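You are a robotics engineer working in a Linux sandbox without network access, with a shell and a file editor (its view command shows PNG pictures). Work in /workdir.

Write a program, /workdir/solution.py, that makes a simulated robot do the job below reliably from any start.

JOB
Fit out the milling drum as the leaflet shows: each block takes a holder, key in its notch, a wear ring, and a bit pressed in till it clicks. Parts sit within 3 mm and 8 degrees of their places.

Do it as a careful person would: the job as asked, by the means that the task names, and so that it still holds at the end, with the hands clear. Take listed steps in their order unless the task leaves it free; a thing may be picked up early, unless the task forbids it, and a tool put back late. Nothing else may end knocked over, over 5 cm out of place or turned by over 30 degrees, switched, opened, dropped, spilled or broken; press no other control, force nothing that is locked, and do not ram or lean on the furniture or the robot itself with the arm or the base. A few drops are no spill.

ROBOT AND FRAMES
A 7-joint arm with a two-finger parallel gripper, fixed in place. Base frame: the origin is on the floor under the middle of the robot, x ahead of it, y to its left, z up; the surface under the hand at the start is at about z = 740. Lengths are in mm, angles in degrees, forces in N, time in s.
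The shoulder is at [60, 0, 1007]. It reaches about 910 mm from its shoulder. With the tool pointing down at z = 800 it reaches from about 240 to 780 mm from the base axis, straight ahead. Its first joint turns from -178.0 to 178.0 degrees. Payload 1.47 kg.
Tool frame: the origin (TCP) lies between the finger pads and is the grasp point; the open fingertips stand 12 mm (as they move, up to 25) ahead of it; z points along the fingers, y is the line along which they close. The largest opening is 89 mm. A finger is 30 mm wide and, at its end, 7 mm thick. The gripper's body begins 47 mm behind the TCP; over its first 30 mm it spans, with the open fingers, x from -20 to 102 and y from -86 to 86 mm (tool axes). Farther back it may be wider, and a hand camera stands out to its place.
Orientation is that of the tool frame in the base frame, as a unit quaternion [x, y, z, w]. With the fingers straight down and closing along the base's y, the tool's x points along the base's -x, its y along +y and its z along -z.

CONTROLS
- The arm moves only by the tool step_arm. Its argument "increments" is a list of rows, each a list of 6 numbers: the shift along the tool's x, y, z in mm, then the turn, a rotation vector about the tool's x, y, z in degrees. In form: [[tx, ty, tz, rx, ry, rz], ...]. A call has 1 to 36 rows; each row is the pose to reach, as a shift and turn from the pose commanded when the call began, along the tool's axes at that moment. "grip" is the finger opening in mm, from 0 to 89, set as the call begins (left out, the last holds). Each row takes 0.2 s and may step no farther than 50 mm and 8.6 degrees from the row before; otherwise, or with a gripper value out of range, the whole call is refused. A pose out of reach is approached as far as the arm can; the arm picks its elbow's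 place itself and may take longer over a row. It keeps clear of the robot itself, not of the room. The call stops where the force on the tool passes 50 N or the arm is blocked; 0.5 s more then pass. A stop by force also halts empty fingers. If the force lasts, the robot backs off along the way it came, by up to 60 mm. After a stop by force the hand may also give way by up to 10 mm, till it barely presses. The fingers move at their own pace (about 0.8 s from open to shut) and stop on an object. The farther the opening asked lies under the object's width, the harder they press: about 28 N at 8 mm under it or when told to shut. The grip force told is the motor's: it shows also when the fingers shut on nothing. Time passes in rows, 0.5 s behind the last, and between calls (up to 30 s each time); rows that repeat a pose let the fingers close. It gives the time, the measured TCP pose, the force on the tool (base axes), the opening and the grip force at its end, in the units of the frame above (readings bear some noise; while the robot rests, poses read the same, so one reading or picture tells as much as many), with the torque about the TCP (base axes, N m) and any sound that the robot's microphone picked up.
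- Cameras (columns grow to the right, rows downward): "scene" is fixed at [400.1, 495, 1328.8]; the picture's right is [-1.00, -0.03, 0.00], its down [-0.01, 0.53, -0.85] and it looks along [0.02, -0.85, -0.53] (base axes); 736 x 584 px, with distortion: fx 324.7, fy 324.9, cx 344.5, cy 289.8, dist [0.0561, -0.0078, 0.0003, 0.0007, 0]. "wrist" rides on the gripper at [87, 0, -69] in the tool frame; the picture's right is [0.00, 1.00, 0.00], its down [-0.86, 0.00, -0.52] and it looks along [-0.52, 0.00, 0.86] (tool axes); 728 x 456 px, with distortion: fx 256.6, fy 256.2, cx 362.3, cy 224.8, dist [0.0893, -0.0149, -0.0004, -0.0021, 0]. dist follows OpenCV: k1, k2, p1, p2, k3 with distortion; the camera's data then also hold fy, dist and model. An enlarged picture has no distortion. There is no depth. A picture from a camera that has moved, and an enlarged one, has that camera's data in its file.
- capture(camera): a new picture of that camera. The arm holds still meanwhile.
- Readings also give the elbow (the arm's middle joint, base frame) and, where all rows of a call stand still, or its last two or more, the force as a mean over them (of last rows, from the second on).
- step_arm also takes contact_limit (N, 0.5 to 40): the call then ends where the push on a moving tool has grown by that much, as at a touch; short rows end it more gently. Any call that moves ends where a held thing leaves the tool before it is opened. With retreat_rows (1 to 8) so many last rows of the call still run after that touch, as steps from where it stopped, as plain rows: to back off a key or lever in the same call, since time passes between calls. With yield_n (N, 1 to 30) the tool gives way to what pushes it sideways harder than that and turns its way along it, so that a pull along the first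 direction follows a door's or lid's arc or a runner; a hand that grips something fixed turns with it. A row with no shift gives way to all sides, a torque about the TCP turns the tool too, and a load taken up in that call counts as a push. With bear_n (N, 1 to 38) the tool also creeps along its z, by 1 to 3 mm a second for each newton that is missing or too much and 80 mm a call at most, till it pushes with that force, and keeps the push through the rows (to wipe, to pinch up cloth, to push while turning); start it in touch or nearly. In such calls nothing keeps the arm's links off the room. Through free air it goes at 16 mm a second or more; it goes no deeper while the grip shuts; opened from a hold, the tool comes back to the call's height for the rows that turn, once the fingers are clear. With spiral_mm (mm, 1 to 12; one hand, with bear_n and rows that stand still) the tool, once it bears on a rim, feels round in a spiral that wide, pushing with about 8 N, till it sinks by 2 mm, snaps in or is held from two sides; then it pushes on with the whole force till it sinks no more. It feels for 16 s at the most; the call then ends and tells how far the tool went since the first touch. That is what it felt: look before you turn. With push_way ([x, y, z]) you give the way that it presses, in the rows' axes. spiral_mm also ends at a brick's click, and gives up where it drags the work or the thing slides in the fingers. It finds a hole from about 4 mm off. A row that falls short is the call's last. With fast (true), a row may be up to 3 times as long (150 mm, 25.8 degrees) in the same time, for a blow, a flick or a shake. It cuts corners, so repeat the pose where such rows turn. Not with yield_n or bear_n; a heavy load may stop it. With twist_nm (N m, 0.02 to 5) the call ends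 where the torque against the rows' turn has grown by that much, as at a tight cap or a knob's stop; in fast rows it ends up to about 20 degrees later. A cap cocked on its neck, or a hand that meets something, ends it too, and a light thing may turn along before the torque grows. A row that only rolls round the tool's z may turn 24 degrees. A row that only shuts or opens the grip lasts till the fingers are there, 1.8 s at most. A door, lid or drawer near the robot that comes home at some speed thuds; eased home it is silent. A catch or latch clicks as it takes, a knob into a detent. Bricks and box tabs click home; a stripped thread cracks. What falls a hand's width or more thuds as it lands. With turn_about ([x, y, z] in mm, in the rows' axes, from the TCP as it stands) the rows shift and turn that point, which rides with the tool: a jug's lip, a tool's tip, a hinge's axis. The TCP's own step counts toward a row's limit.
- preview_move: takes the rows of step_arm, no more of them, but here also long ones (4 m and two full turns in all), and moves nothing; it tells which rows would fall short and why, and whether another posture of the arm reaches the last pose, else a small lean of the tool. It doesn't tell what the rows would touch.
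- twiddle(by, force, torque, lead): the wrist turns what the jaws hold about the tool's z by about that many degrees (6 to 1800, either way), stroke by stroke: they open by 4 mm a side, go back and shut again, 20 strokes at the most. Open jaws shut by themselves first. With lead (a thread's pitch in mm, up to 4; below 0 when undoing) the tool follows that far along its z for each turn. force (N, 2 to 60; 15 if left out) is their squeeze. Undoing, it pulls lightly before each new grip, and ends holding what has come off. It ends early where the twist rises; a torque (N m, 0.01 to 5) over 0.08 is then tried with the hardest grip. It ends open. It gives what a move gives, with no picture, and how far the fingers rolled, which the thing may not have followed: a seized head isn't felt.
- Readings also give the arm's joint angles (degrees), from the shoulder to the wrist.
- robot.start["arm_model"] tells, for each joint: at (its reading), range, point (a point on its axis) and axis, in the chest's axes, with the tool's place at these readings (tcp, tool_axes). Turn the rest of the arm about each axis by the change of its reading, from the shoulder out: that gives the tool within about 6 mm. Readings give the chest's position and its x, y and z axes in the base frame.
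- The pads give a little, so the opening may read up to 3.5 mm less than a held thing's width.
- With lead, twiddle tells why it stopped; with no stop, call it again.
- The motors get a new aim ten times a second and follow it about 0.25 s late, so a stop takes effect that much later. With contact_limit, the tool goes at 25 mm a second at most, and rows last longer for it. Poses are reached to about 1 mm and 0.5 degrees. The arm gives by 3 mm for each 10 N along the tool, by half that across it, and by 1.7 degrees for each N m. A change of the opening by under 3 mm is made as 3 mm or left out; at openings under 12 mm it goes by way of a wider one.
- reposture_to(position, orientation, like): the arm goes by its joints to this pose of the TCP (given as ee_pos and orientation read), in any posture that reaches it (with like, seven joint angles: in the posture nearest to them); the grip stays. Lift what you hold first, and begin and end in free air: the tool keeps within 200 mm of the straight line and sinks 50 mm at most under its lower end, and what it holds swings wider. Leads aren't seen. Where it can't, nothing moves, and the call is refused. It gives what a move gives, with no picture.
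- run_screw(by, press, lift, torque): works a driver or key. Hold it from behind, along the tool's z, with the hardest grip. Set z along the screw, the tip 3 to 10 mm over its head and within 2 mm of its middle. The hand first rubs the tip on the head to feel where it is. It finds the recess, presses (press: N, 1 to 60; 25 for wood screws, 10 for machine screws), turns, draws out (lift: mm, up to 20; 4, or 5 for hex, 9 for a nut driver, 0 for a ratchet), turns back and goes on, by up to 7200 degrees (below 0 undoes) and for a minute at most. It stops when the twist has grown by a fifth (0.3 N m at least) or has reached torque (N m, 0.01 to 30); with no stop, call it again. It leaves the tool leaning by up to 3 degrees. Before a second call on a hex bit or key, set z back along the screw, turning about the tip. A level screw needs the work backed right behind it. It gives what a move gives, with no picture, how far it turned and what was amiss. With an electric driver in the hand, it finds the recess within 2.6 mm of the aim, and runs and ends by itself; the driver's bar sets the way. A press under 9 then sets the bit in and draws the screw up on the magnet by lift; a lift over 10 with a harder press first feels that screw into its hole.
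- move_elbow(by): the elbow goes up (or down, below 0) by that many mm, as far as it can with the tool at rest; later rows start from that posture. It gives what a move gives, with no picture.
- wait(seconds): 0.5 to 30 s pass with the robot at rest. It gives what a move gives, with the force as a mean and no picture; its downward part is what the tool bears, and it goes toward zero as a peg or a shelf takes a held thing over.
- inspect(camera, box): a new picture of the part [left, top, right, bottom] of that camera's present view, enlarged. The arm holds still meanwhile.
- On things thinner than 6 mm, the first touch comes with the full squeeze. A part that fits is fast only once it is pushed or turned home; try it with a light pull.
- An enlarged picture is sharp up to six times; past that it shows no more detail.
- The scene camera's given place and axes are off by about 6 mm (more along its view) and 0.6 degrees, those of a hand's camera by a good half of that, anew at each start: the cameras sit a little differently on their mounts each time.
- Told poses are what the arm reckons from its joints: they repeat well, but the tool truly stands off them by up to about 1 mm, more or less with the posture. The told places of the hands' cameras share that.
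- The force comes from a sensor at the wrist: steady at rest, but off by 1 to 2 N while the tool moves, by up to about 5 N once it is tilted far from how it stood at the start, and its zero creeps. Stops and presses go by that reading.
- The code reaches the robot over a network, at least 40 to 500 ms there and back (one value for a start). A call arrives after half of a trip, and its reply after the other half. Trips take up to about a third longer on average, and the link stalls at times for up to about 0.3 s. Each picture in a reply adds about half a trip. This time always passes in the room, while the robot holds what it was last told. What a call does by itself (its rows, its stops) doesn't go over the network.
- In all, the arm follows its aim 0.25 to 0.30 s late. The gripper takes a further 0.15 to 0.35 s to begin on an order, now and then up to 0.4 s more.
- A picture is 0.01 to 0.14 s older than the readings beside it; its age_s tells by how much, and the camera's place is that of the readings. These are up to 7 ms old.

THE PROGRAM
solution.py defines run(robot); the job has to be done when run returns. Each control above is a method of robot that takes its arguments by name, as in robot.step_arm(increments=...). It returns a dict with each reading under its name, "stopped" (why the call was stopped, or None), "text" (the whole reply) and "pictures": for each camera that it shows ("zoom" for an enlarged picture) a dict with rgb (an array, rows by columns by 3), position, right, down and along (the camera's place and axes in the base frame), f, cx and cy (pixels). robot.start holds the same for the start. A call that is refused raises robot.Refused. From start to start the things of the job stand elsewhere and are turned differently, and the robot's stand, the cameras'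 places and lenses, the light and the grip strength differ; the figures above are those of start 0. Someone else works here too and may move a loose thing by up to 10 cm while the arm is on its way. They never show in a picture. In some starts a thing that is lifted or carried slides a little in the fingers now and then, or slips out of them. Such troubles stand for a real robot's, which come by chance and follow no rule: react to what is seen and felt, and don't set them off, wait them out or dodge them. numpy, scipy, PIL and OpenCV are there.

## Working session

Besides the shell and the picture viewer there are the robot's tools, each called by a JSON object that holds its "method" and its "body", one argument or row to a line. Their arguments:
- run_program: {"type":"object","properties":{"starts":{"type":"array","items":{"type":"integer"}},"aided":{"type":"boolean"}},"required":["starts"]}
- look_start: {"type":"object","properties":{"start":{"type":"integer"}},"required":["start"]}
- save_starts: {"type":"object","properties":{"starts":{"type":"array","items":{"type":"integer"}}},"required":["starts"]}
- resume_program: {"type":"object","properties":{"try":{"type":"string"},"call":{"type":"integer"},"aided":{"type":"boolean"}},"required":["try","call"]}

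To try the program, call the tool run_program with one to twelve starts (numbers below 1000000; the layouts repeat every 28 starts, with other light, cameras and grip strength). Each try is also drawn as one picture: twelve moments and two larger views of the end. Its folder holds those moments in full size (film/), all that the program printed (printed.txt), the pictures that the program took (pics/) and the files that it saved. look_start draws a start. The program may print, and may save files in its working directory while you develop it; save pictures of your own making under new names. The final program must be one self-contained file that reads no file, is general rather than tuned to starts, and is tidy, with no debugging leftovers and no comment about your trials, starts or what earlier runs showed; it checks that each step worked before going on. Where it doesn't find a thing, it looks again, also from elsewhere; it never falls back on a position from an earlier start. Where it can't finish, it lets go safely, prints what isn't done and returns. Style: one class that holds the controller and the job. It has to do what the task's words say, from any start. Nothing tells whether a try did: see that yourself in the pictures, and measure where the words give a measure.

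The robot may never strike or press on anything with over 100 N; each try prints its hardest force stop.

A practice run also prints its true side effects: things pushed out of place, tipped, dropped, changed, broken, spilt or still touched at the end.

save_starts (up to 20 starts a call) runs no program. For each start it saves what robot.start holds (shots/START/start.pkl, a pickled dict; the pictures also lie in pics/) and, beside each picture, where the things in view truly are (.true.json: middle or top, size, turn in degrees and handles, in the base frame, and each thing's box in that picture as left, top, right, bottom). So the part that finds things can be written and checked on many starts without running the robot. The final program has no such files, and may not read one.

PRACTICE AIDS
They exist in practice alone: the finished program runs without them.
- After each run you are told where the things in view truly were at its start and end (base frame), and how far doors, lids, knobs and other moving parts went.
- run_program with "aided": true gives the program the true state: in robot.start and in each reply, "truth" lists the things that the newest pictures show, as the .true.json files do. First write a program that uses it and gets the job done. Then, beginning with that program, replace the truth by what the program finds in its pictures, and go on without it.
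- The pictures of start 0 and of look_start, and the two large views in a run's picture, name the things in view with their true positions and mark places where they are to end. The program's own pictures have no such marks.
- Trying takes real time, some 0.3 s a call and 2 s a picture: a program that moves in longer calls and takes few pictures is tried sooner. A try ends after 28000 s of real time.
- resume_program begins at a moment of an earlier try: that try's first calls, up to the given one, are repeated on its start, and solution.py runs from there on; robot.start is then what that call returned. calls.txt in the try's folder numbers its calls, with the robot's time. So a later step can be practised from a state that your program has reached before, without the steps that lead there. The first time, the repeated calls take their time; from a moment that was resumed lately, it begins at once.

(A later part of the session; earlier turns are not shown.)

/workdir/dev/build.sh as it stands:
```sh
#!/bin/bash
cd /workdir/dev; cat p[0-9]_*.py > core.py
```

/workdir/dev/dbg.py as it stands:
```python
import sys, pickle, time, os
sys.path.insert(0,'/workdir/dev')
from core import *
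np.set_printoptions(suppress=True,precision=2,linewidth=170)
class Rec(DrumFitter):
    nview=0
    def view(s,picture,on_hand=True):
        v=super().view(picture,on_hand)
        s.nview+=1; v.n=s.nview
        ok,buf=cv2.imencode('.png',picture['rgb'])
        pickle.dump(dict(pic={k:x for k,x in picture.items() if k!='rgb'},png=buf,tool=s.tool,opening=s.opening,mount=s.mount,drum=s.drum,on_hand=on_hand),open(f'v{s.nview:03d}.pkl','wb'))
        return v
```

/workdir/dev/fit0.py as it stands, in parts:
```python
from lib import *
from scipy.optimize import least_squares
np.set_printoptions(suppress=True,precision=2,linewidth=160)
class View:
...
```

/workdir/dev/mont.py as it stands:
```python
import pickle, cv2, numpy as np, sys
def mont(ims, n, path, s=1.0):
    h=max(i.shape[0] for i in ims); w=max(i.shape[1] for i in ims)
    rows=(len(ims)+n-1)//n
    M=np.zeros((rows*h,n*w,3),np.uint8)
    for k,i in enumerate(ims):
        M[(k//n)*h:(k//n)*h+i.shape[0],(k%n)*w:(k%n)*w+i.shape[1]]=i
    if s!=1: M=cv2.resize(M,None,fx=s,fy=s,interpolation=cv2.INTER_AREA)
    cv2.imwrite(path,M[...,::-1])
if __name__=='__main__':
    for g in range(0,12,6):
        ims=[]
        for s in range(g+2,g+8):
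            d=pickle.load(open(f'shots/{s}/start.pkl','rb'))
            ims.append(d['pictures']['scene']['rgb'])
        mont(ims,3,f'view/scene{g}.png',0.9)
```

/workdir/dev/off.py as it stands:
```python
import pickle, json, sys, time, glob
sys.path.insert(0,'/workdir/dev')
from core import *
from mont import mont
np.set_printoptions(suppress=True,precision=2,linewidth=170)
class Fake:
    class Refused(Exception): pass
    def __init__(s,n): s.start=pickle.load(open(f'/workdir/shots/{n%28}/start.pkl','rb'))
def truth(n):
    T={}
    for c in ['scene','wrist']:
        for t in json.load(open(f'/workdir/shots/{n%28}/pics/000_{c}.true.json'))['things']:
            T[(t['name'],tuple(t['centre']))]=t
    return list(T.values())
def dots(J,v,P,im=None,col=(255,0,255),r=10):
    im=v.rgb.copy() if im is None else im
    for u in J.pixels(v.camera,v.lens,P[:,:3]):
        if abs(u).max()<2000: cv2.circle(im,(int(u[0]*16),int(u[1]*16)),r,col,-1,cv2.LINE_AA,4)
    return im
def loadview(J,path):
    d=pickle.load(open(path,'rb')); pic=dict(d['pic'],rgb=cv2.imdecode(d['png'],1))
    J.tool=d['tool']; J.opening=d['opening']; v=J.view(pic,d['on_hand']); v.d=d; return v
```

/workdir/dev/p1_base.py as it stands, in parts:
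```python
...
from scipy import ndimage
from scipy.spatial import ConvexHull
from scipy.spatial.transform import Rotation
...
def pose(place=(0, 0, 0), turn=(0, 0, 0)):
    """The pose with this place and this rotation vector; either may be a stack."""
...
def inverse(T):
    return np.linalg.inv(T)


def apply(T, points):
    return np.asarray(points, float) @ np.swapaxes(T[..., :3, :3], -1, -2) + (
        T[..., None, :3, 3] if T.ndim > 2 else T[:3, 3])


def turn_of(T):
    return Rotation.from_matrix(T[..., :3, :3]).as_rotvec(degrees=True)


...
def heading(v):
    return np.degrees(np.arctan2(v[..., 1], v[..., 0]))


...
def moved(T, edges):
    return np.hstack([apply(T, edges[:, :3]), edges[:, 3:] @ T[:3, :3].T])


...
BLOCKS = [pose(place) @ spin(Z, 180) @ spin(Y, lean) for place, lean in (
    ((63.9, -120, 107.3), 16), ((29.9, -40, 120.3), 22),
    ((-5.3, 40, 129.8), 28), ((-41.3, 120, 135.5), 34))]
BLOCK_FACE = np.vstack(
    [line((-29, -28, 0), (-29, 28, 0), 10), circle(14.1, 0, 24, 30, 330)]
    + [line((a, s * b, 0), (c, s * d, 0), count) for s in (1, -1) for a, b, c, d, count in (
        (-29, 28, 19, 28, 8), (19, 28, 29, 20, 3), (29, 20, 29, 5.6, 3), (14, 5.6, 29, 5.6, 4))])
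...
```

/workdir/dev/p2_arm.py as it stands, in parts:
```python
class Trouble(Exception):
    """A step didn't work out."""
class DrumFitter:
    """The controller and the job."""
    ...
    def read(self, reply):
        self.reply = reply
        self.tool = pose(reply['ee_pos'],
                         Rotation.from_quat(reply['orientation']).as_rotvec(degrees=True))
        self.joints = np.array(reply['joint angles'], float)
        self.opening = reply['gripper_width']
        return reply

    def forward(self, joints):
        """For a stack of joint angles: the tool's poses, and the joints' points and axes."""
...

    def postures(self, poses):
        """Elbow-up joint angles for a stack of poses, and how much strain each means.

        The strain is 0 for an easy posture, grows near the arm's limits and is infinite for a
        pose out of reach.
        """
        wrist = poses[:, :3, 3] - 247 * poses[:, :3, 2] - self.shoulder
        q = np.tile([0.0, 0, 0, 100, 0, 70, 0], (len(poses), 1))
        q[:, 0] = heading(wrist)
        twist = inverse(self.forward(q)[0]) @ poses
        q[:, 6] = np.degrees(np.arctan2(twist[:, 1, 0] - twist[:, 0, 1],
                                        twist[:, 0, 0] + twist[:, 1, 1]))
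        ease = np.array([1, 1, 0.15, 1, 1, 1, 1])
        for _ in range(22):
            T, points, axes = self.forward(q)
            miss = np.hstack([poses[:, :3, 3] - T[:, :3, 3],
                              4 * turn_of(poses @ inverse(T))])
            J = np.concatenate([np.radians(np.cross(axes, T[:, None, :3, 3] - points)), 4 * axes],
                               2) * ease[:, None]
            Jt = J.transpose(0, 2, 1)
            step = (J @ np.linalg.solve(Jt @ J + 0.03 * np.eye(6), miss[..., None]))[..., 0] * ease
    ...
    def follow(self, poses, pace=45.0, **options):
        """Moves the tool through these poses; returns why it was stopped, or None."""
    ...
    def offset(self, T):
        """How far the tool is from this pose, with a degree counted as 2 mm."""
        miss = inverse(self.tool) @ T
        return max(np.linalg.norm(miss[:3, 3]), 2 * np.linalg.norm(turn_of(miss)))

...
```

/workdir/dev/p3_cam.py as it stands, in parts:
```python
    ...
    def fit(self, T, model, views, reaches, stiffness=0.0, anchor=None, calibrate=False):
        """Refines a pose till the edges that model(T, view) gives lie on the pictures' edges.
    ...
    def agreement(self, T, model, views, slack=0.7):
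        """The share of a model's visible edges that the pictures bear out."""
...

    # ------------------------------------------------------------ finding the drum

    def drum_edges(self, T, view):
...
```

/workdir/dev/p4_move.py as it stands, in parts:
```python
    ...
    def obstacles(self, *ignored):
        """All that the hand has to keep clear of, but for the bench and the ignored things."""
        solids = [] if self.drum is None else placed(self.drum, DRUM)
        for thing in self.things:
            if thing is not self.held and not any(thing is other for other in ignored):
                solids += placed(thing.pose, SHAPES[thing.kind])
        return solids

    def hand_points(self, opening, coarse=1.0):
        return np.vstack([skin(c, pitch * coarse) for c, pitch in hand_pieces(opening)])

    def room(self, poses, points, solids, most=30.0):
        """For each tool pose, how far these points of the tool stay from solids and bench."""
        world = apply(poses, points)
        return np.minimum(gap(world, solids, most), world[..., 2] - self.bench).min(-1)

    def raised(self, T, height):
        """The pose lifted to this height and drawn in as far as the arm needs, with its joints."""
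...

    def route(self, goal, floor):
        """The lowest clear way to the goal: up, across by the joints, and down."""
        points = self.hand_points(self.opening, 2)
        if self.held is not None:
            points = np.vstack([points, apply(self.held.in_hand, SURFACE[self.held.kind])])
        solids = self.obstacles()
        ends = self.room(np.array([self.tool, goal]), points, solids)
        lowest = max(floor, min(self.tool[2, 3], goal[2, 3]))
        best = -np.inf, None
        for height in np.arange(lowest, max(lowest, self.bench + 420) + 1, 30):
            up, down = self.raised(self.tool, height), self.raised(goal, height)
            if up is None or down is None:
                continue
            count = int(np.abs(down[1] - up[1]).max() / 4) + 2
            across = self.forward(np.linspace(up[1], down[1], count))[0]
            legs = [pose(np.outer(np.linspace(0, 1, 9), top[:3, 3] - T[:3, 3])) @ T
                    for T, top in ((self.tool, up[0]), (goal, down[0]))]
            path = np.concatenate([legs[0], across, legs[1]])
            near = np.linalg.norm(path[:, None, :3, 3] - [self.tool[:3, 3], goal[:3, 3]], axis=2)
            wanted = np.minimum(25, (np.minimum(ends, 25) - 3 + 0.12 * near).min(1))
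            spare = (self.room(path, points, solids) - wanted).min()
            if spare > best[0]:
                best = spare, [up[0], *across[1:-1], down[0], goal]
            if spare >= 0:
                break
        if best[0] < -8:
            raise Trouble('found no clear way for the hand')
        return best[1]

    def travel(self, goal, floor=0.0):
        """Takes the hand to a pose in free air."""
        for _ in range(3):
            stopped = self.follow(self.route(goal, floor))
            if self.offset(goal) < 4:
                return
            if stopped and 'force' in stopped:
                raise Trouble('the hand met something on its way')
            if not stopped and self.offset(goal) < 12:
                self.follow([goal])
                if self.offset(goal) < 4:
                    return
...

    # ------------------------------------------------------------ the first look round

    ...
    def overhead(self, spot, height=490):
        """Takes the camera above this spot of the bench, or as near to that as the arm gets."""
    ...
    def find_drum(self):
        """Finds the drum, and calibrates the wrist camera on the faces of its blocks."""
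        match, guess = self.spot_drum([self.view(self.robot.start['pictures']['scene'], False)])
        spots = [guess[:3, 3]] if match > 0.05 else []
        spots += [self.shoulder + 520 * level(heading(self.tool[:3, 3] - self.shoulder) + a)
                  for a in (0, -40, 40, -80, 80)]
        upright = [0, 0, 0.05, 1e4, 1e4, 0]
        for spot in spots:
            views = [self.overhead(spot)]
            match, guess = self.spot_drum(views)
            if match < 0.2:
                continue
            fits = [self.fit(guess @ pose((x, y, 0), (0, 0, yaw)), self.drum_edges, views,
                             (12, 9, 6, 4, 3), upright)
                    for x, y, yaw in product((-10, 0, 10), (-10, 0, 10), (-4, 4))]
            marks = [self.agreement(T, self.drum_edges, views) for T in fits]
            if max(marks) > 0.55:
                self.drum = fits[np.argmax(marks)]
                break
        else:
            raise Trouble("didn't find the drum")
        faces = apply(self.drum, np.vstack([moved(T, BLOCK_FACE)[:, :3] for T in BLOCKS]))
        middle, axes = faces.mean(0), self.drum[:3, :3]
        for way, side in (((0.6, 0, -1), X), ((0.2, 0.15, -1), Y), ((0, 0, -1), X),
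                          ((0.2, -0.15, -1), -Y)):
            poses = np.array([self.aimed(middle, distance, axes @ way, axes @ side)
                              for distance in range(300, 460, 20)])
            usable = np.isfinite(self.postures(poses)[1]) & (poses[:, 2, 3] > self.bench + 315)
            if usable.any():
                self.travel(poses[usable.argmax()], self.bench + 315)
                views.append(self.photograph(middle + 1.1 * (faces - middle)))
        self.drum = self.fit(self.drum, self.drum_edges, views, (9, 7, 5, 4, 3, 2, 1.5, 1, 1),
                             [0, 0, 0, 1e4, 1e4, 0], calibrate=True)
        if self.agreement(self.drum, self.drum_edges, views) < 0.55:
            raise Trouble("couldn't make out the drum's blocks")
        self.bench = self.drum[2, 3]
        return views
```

{"method": "run_program", "body": {
  "starts": [12,5]
}}

```text
start 12: the program ran to its end; ended at 56 s after 23 calls; force stops 0; side effects: none; picture: runs/009_start12/film.png
truly, at the start (base frame, mm): bit holder middle [339.0, 122.0, 781.0], turned -166.0 degrees; wear ring middle [296.0, 22.0, 745.0], turned -178.0 degrees; bit holder middle [491.0, 508.0, 765.0], turned -23.0 degrees; wear ring middle [317.0, -201.0, 745.0], turned 65.0 degrees; bit holder middle [286.0, -29.0, 760.0], turned -99.0 degrees; wear ring middle [403.0, -373.0, 745.0], turned 166.0 degrees; bit holder middle [335.0, 389.0, 781.0], turned 162.0 degrees; wear ring middle [391.0, -266.0, 745.0], turned -172.0 degrees; cutter bit middle [753.0, -50.0, 759.0], turned 43.0 degrees; cutter bit middle [744.0, -133.0, 759.0], turned 50.0 degrees; cutter bit middle [402.0, -381.0, 768.0], turned -167.0 degrees; cutter bit middle [669.0,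 -369.0, 759.0], turned -50.0 degrees; holder block middle [516.0, 348.0, 758.0], turned -84.0 degrees
truly, at the end (base frame, mm): bit holder middle [339.0, 122.0, 781.0], turned -166.0 degrees; wear ring middle [296.0, 22.0, 745.0], turned -178.0 degrees; bit holder middle [491.0, 508.0, 765.0], turned -23.0 degrees; wear ring middle [317.0, -201.0, 745.0], turned 65.0 degrees; bit holder middle [286.0, -29.0, 760.0], turned -99.0 degrees; wear ring middle [403.0, -373.0, 745.0], turned 166.0 degrees; bit holder middle [335.0, 389.0, 781.0], turned 162.0 degrees; wear ring middle [391.0, -266.0, 745.0], turned -172.0 degrees; cutter bit middle [753.0, -50.0, 759.0], turned 43.0 degrees; cutter bit middle [744.0, -133.0, 759.0], turned 50.0 degrees; cutter bit middle [402.0, -381.0, 768.0], turned -167.0 degrees; cutter bit middle [669.0, -369.0, 759.0], turned -50.0 degrees; holder block middle [516.0, 348.0, 758.0], turned -84.0 degrees
  q [ 35.5 -37.8 -24.5 123.2 -19.9  76.   17.5] plan [ -2. -33.   0. 124.   0.  72.   0.] off 0.6
  q [ 32.6 -41.3 -28.1 144.3 -30.3  44.6  21.8] plan [ -1. -36.  -0. 146.   1.  40.  -2.] off 0.5
  q [ 66.2 -40.1 -49.6 126.6 -27.3  69.  -63.4] plan [  1. -22.  -0. 128.   9.  64. -94.] off 0.8
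  q [ 56.   21.6 -69.9  87.5  20.2  85.3 -15. ] plan [-0. 10.  0. 88.  0. 82. -1.] off 1.1
  q [ 102.6   48.1 -126.2  125.5   36.9   74.1   54. ] plan [ -2. -22.   0. 128.  -9.  63.  91.] off 0.9
  q [  83.2  -29.6 -110.1   73.6  -32.2   78.7   17.2] plan [-49.  16.   0.  74.   0.  73.   0.] off 1.9
  q [ 36.7 -27.8 -50.7 108.7 -27.2  74.2  20.4] plan [-30. -15.   0. 110.   0.  68.   0.] off 1.1
  q [ 45.6 -35.9 -31.7 120.3 -23.6  75.6  20.3] plan [ -1. -29.   0. 121.   0.  71.   0.] off 0.5
  q [ 62.3 -18.9 -27.2 111.  -10.7  69.5   7.9] plan [ 29. -16.   0. 111.   0.  68.   0.] off 1.1
  q [ 68.9  17.  -26.3  74.5   8.8  73.3  -4.7] plan [48. 16.  0. 74.  0. 73.  0.] off 1.8
drum [498.03  -6.42 737.68] 0.17 mount [ 5.55 -3.94  3.6 ] [-0.33 -0.49  0.08] [np.float64(0.91), np.float64(0.77), np.float64(0.24), np.float64(0.72), np.float64(0.16)] real 45

start 5: the program ran to its end; ended at 55 s after 23 calls; force stops 0; side effects: none; picture: runs/009_start5/film.png
truly, at the start (base frame, mm): bit holder middle [434.0, 547.0, 791.0], turned -93.0 degrees; wear ring middle [342.0, 109.0, 745.0], turned 5.0 degrees; bit holder middle [405.0, 797.0, 781.0], turned 45.0 degrees; wear ring middle [260.0, 52.0, 745.0], turned 72.0 degrees; bit holder middle [308.0, 458.0, 781.0], turned -98.0 degrees; wear ring middle [349.0, -52.0, 745.0], turned -59.0 degrees; bit holder middle [260.0, 668.0, 781.0], turned -105.0 degrees; wear ring middle [449.0, -60.0, 745.0], turned -48.0 degrees; cutter bit middle [291.0, -89.0, 759.0], turned 46.0 degrees; cutter bit middle [581.0, 154.0, 759.0], turned 86.0 degrees; cutter bit middle [229.0, -45.0, 759.0], turned 92.0 degrees; cutter bit middle [598.0, 223.0, 759.0], turned -8.0 degrees
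truly, at the end (base frame, mm): bit holder middle [434.0, 547.0, 791.0], turned -93.0 degrees; wear ring middle [342.0, 109.0, 745.0], turned 5.0 degrees; bit holder middle [405.0, 797.0, 781.0], turned 45.0 degrees; wear ring middle [260.0, 52.0, 745.0], turned 72.0 degrees; bit holder middle [308.0, 458.0, 781.0], turned -98.0 degrees; wear ring middle [349.0, -52.0, 745.0], turned -59.0 degrees; bit holder middle [260.0, 668.0, 781.0], turned -105.0 degrees; wear ring middle [449.0, -60.0, 745.0], turned -48.0 degrees; cutter bit middle [291.0, -89.0, 759.0], turned 46.0 degrees; cutter bit middle [581.0, 154.0, 759.0], turned 86.0 degrees; cutter bit middle [229.0, -45.0, 759.0], turned 92.0 degrees; cutter bit middle [598.0, 223.0, 759.0], turned -8.0 degrees; holder block middle [410.0, 685.0, 758.0], turned -90.0 degrees
  q [ 46.1 -15.4  -3.2 110.1  -1.1  68.7   0.8] plan [ 42. -15.   0. 110.   0.  69.  -0.] off 0.6
  q [ 43.2 -11.7  10.  122.5 -28.2  52.7  66.5] plan [ 54. -11.  -0. 122. -31.  54.  68.] off 1.2
  q [ 47.3  -2.3   2.6 106.5  -3.3  61.7 -40.6] plan [ 50.  -2.  -0. 106.  -3.  62. -40.] off 1.0
  q [ 44.   23.1 -10.1  70.8   4.   86.9  33.6] plan [37. 23.  0. 71.  0. 86. 36.] off 1.5
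  q [ 57.7  -5.8  -9.1 107.5 -15.7  77.4 142.1] plan [ 48.  -6.  -0. 108. -14.  77. 141.] off 1.0
  q [ 44.5 -49.8 -38.8 120.8 -38.2  86.7  34.1] plan [-23. -32.   0. 123.   0.  72.  -0.] off 2.1
  q [ 62.4 -46.3 -29.2 125.  -28.2  82.1  26. ] plan [ 12. -37.  -0. 127.   0.  74.  -0.] off 0.5
  q [ 85.  -19.1 -35.9 109.  -14.   70.1  10.9] plan [ 41. -15.   0. 109.   0.  69.  -0.] off 1.0
  q [ 85.8  19.1 -38.2  73.5  14.   74.8  -7.6] plan [57. 16.  0. 74.  0. 74. -0.] off 1.0
  q [ 91.1  18.4 -33.3  73.3  11.5  74.6  -6.2] plan [65. 16.  0. 74.  0. 74. -0.] off 0.6
drum [441.   348.87 740.93] 0.37 mount [ 0.89 -0.92 -2.  ] [0.2  0.08 0.52] [np.float64(0.94), np.float64(0.91), np.float64(0.94), np.float64(0.94), np.float64(0.94)] real 44
```

```bash
cd /workdir/dev; python3 - <<'E'
s=open('p4_move.py').read()
a=s.index("    def route(self"); b=s.index("    # ------------------------------------------------------------ the first look round")
s=s[:a]+'''    def route(self, goal, floor):
        """The lowest clear way to the goal: the pose to rise to, and the joints to cross over to."""
        points = self.hand_points(self.opening, 2)
        if self.held is not None:
            points = np.vstack([points, apply(self.held.in_hand, SURFACE[self.held.kind])])
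        solids = self.obstacles()
        ends = self.room(np.array([self.tool, goal]), points, solids)
        lowest = max(floor, min(self.tool[2, 3], goal[2, 3]))
        best = -np.inf, None
        for height in np.arange(lowest, max(lowest, self.bench + 420) + 1, 30):
            up, down = self.raised(self.tool, height), self.raised(goal, height)
            if up is None or down is None:
                continue
            start = self.postures(up[0][None], self.joints)[0][0]
            count = int(np.abs(down[1] - start).max() / 3) + 2
            legs = [pose(np.outer(np.linspace(0, 1, 9), top[:3, 3] - T[:3, 3])) @ T
                    for T, top in ((self.tool, up[0]), (goal, down[0]))]
            path = np.concatenate(legs + [self.forward(np.linspace(start, down[1], count))[0]])
            near = np.linalg.norm(path[:, None, :3, 3] - [self.tool[:3, 3], goal[:3, 3]], axis=2)
            wanted = np.minimum(25, (np.minimum(ends, 25) - 3 + 0.12 * near).min(1))
            spare = (self.room(path, points, solids) - wanted).min()
            if spare > best[0]:
                best = spare, (up[0], down[1])
            if spare >= 0:
                break
        if best[0] < -8:
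            raise Trouble('found no clear way for the hand')
        return best[1]

    def swing(self, joints):
        """Turns the joints evenly to these angles, in hops so short that each goes straight."""
        count = int((np.abs(joints - self.joints) / [50, 35, 50, 50, 70, 60, 120]).max()) + 1
        hops = np.linspace(self.joints, joints, count + 1)[1:]
        for hop, T in zip(hops, self.forward(hops)[0]):
            try:
                stopped = self.read(self.robot.reposture_to(
                    position=T[:3, 3].tolist(), like=hop.tolist(),
                    orientation=Rotation.from_matrix(T[:3, :3]).as_quat().tolist()))['stopped']
            except self.robot.Refused:
                stopped = self.follow(self.forward(np.linspace(self.joints, hop, 8)[1:])[0])
            if stopped:
                return stopped
        return None

    def travel(self, goal, floor=0.0):
        """Takes the hand to a pose in free air."""
        top, joints = self.route(goal, floor)
        stopped = self.offset(top) > 3 and self.follow([top])
        stopped = stopped or self.swing(joints)
        for _ in range(2):
            if not stopped and self.offset(goal) > 3:
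                stopped = self.follow([goal])
        if self.offset(goal) > 5:
            raise Trouble(f"the arm didn't get where it was sent ({stopped or 'out of reach'})")

'''+s[b:]
a=s.index("        self.drum = self.fit(self.drum, self.drum_edges, views, (9")
s=s[:a]+'''        self.calibrate(views, faces)
        self.bench = self.drum[2, 3]
        return views

    def calibrate(self, views, faces):
        """Solves for the camera's mount and the drum's pose from several pictures of it."""
        local = apply(inverse(self.drum), faces[::10])
        seen = []
        for view in views:
            starts = [pose(view.camera[:3, :2] @ shift) @ self.drum
                      for shift in product((-12, -6, 0, 6, 12), repeat=2)]
            T, mark = self.best_fit(starts, self.drum_edges, [view], (6, 4, 3, 2, 1.5),
                                    [0, 0, 0.05, 300, 300, 30])
            if mark > 0.55:
                seen.append((view, apply(inverse(view.camera) @ T, local)))
        if len(seen) < 3:
            raise Trouble("couldn't make out the drum's blocks")

        def unpack(x):
            return pose(x[:3], x[3:6]), self.drum @ pose(x[6:9], Z * x[9])

        def misses(x):
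            mount, drum = unpack(x)
            return np.concatenate([x[:6] * [0.2, 0.2, 0.2, 2, 2, 2]] + [
                (apply(view.told @ mount, points) - apply(drum, local)).ravel()
                for view, points in seen])

        self.mount, self.drum = unpack(least_squares(misses, np.zeros(10)).x)
        for view in views:
            view.camera = view.told @ self.mount
        self.drum = self.fit(self.drum, self.drum_edges, [view for view, _ in seen],
                             (3, 2, 1.5, 1, 1), [0, 0, 0, 1e4, 1e4, 0], calibrate=True)
'''
s=s.replace('''        upright = [0, 0, 0.05, 1e4, 1e4, 0]
''','')
a=s.index("            fits = [self.fit(guess"); b=s.index("        else:\n            raise Trouble(\"didn't find the drum")
s=s[:a]+'''            starts = [guess @ pose((x, y, 0), Z * yaw)
                      for x, y, yaw in product((-10, 0, 10), (-10, 0, 10), (-4, 0, 4))]
            T, mark = self.best_fit(starts, self.drum_edges, views, (10, 7, 5, 4, 3),
                                    [0, 0, 0.05, 1e4, 1e4, 0])
            if mark > 0.55:
                self.drum = T
                break
'''+s[b:]
open('p4_move.py','w').write(s)
s=open('p3_cam.py').read()
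s=s.replace('''    # ------------------------------------------------------------ finding the drum
''','''    def best_fit(self, starts, model, views, reaches, stiffness=0.0):
        """The best of the fits from several starting poses, with its agreement."""
        rough = [self.fit(T, model, views, reaches[:2], stiffness) for T in starts]
        rough.sort(key=lambda T: -self.agreement(T, model, views, reaches[1] / 4))
        fits = [self.fit(T, model, views, reaches[1:], stiffness) for T in rough[:4]]
        marks = [self.agreement(T, model, views) for T in fits]
        return fits[np.argmax(marks)], max(marks)

    # ------------------------------------------------------------ finding the drum
''')
open('p3_cam.py','w').write(s)
s=open('p2_arm.py').read()
s=s.replace('''    def postures(self, poses):
        """Elbow-up joint angles for a stack of poses, and how much strain each means.
''','''    def postures(self, poses, start=None):
        """Joint angles for a stack of poses (elbow up, or near `start`), and the strain of each.
''')
s=s.replace('''        ease = np.array([1, 1, 0.15''','''        if start is not None:
            q[:] = start
        ease = np.array([1, 1, 0.15''')
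open('p2_arm.py','w').write(s)
s=open('p1_base.py').read()
s=s.replace("from scipy.spatial import","from scipy.optimize import least_squares\nfrom scipy.spatial import",1)
open('p1_base.py','w').write(s)
E
./build.sh; cat > t2.py <<'E'
from off import *
for n in (12,5):
    J=DrumFitter(Fake(n)); vs=[loadview(J,f'/workdir/runs/009_start{n}/v00{k}.pkl') for k in range(2,7)]
    J.drum=vs[1].d['drum']; t=time.time()
    J.calibrate(vs,apply(J.drum, np.vstack([moved(T, BLOCK_FACE)[:, :3] for T in BLOCKS])))
    print('drum',J.drum[:3,3],heading(J.drum[:3,0]).round(2),'mount',J.mount[:3,3],turn_of(J.mount),np.array([J.agreement(J.drum,J.drum_edges,[v]) for v in vs]),time.time()-t)
E
python3 t2.py
cat > ../solution.py <<'E'
import sys; sys.path.insert(0,'/workdir/dev')
from dbg import *
class T(Rec):
    def travel(s,g,f=0):
        super().travel(g,f); d=s.joints-s.postures(g[None])[0][0]
        if abs(d).max()>5: print('  q',s.joints,d.round(),'off',round(s.offset(g),1))
def run(robot):
    t=time.time(); J=T(robot)
    vs=J.find_drum()
    for y in (-520,-260,0,260,520):
        J.overhead(apply(J.drum,(20,y,0)))
        if y in(-260,260): J.view(robot.capture(camera='wrist')['pictures']['wrist'])
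    print('drum',J.drum[:3,3],heading(J.drum[:3,0]).round(2),'mount',J.mount[:3,3],turn_of(J.mount),np.array([J.agreement(J.drum,J.drum_edges,[v]) for v in vs]),'real',round(time.time()-t))
E
ls -l --time-style=full-iso ../runs/009*/v001.pkl
```

```text
drum [490.56   0.33 740.38] 0.35 mount [-2.69  2.36  2.62] [-0.6  -0.2  -0.01] [0.91 0.91 0.91 0.93 0.91] 1.3424863815307617
drum [441.   348.87 740.93] 0.37 mount [ 0.89 -0.92 -2.  ] [0.2  0.08 0.52] [0.94 0.91 0.94 0.94 0.94] 1.2909517288208008
-rw-r--r-- 1 agent agent 628792 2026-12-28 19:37:58.823244314 +0000 ../runs/009_start12/v001.pkl
-rw-r--r-- 1 agent agent 678369 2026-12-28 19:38:01.049642262 +0000 ../runs/009_start5/v001.pkl
```

{"method": "run_program", "body": {
  "starts": [12]
}}

```text
start 12: the program ran to its end; ended at 36 s after 26 calls; force stops 0; side effects: none; picture: runs/010_start12/film.png
truly, at the start (base frame, mm): bit holder middle [339.0, 122.0, 781.0], turned -166.0 degrees; wear ring middle [296.0, 22.0, 745.0], turned -178.0 degrees; bit holder middle [491.0, 508.0, 765.0], turned -23.0 degrees; wear ring middle [317.0, -201.0, 745.0], turned 65.0 degrees; bit holder middle [286.0, -29.0, 760.0], turned -99.0 degrees; wear ring middle [403.0, -373.0, 745.0], turned 166.0 degrees; bit holder middle [335.0, 389.0, 781.0], turned 162.0 degrees; wear ring middle [391.0, -266.0, 745.0], turned -172.0 degrees; cutter bit middle [753.0, -50.0, 759.0], turned 43.0 degrees; cutter bit middle [744.0, -133.0, 759.0], turned 50.0 degrees; cutter bit middle [402.0, -381.0, 768.0], turned -167.0 degrees; cutter bit middle [669.0, -369.0, 759.0], turned -50.0 degrees; holder block middle [516.0, 348.0, 758.0], turned -84.0 degrees
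truly, at the end (base frame, mm): bit holder middle [339.0, 122.0, 781.0], turned -166.0 degrees; wear ring middle [296.0, 22.0, 745.0], turned -178.0 degrees; bit holder middle [491.0, 508.0, 765.0], turned -23.0 degrees; wear ring middle [317.0, -201.0, 745.0], turned 65.0 degrees; bit holder middle [286.0, -29.0, 760.0], turned -99.0 degrees; wear ring middle [403.0, -373.0, 745.0], turned 166.0 degrees; bit holder middle [335.0, 389.0, 781.0], turned 162.0 degrees; wear ring middle [391.0, -266.0, 745.0], turned -172.0 degrees; cutter bit middle [753.0, -50.0, 759.0], turned 43.0 degrees; cutter bit middle [744.0, -133.0, 759.0], turned 50.0 degrees; cutter bit middle [402.0, -381.0, 768.0], turned -167.0 degrees; cutter bit middle [669.0, -369.0, 759.0], turned -50.0 degrees; holder block middle [516.0, 348.0, 758.0], turned -84.0 degrees
drum [490.73   0.27 740.25] 0.18 mount [-2.33  2.08  2.77] [-0.64 -0.29  0.14] [0.92 0.92 0.91 0.93 0.91] real 34
```

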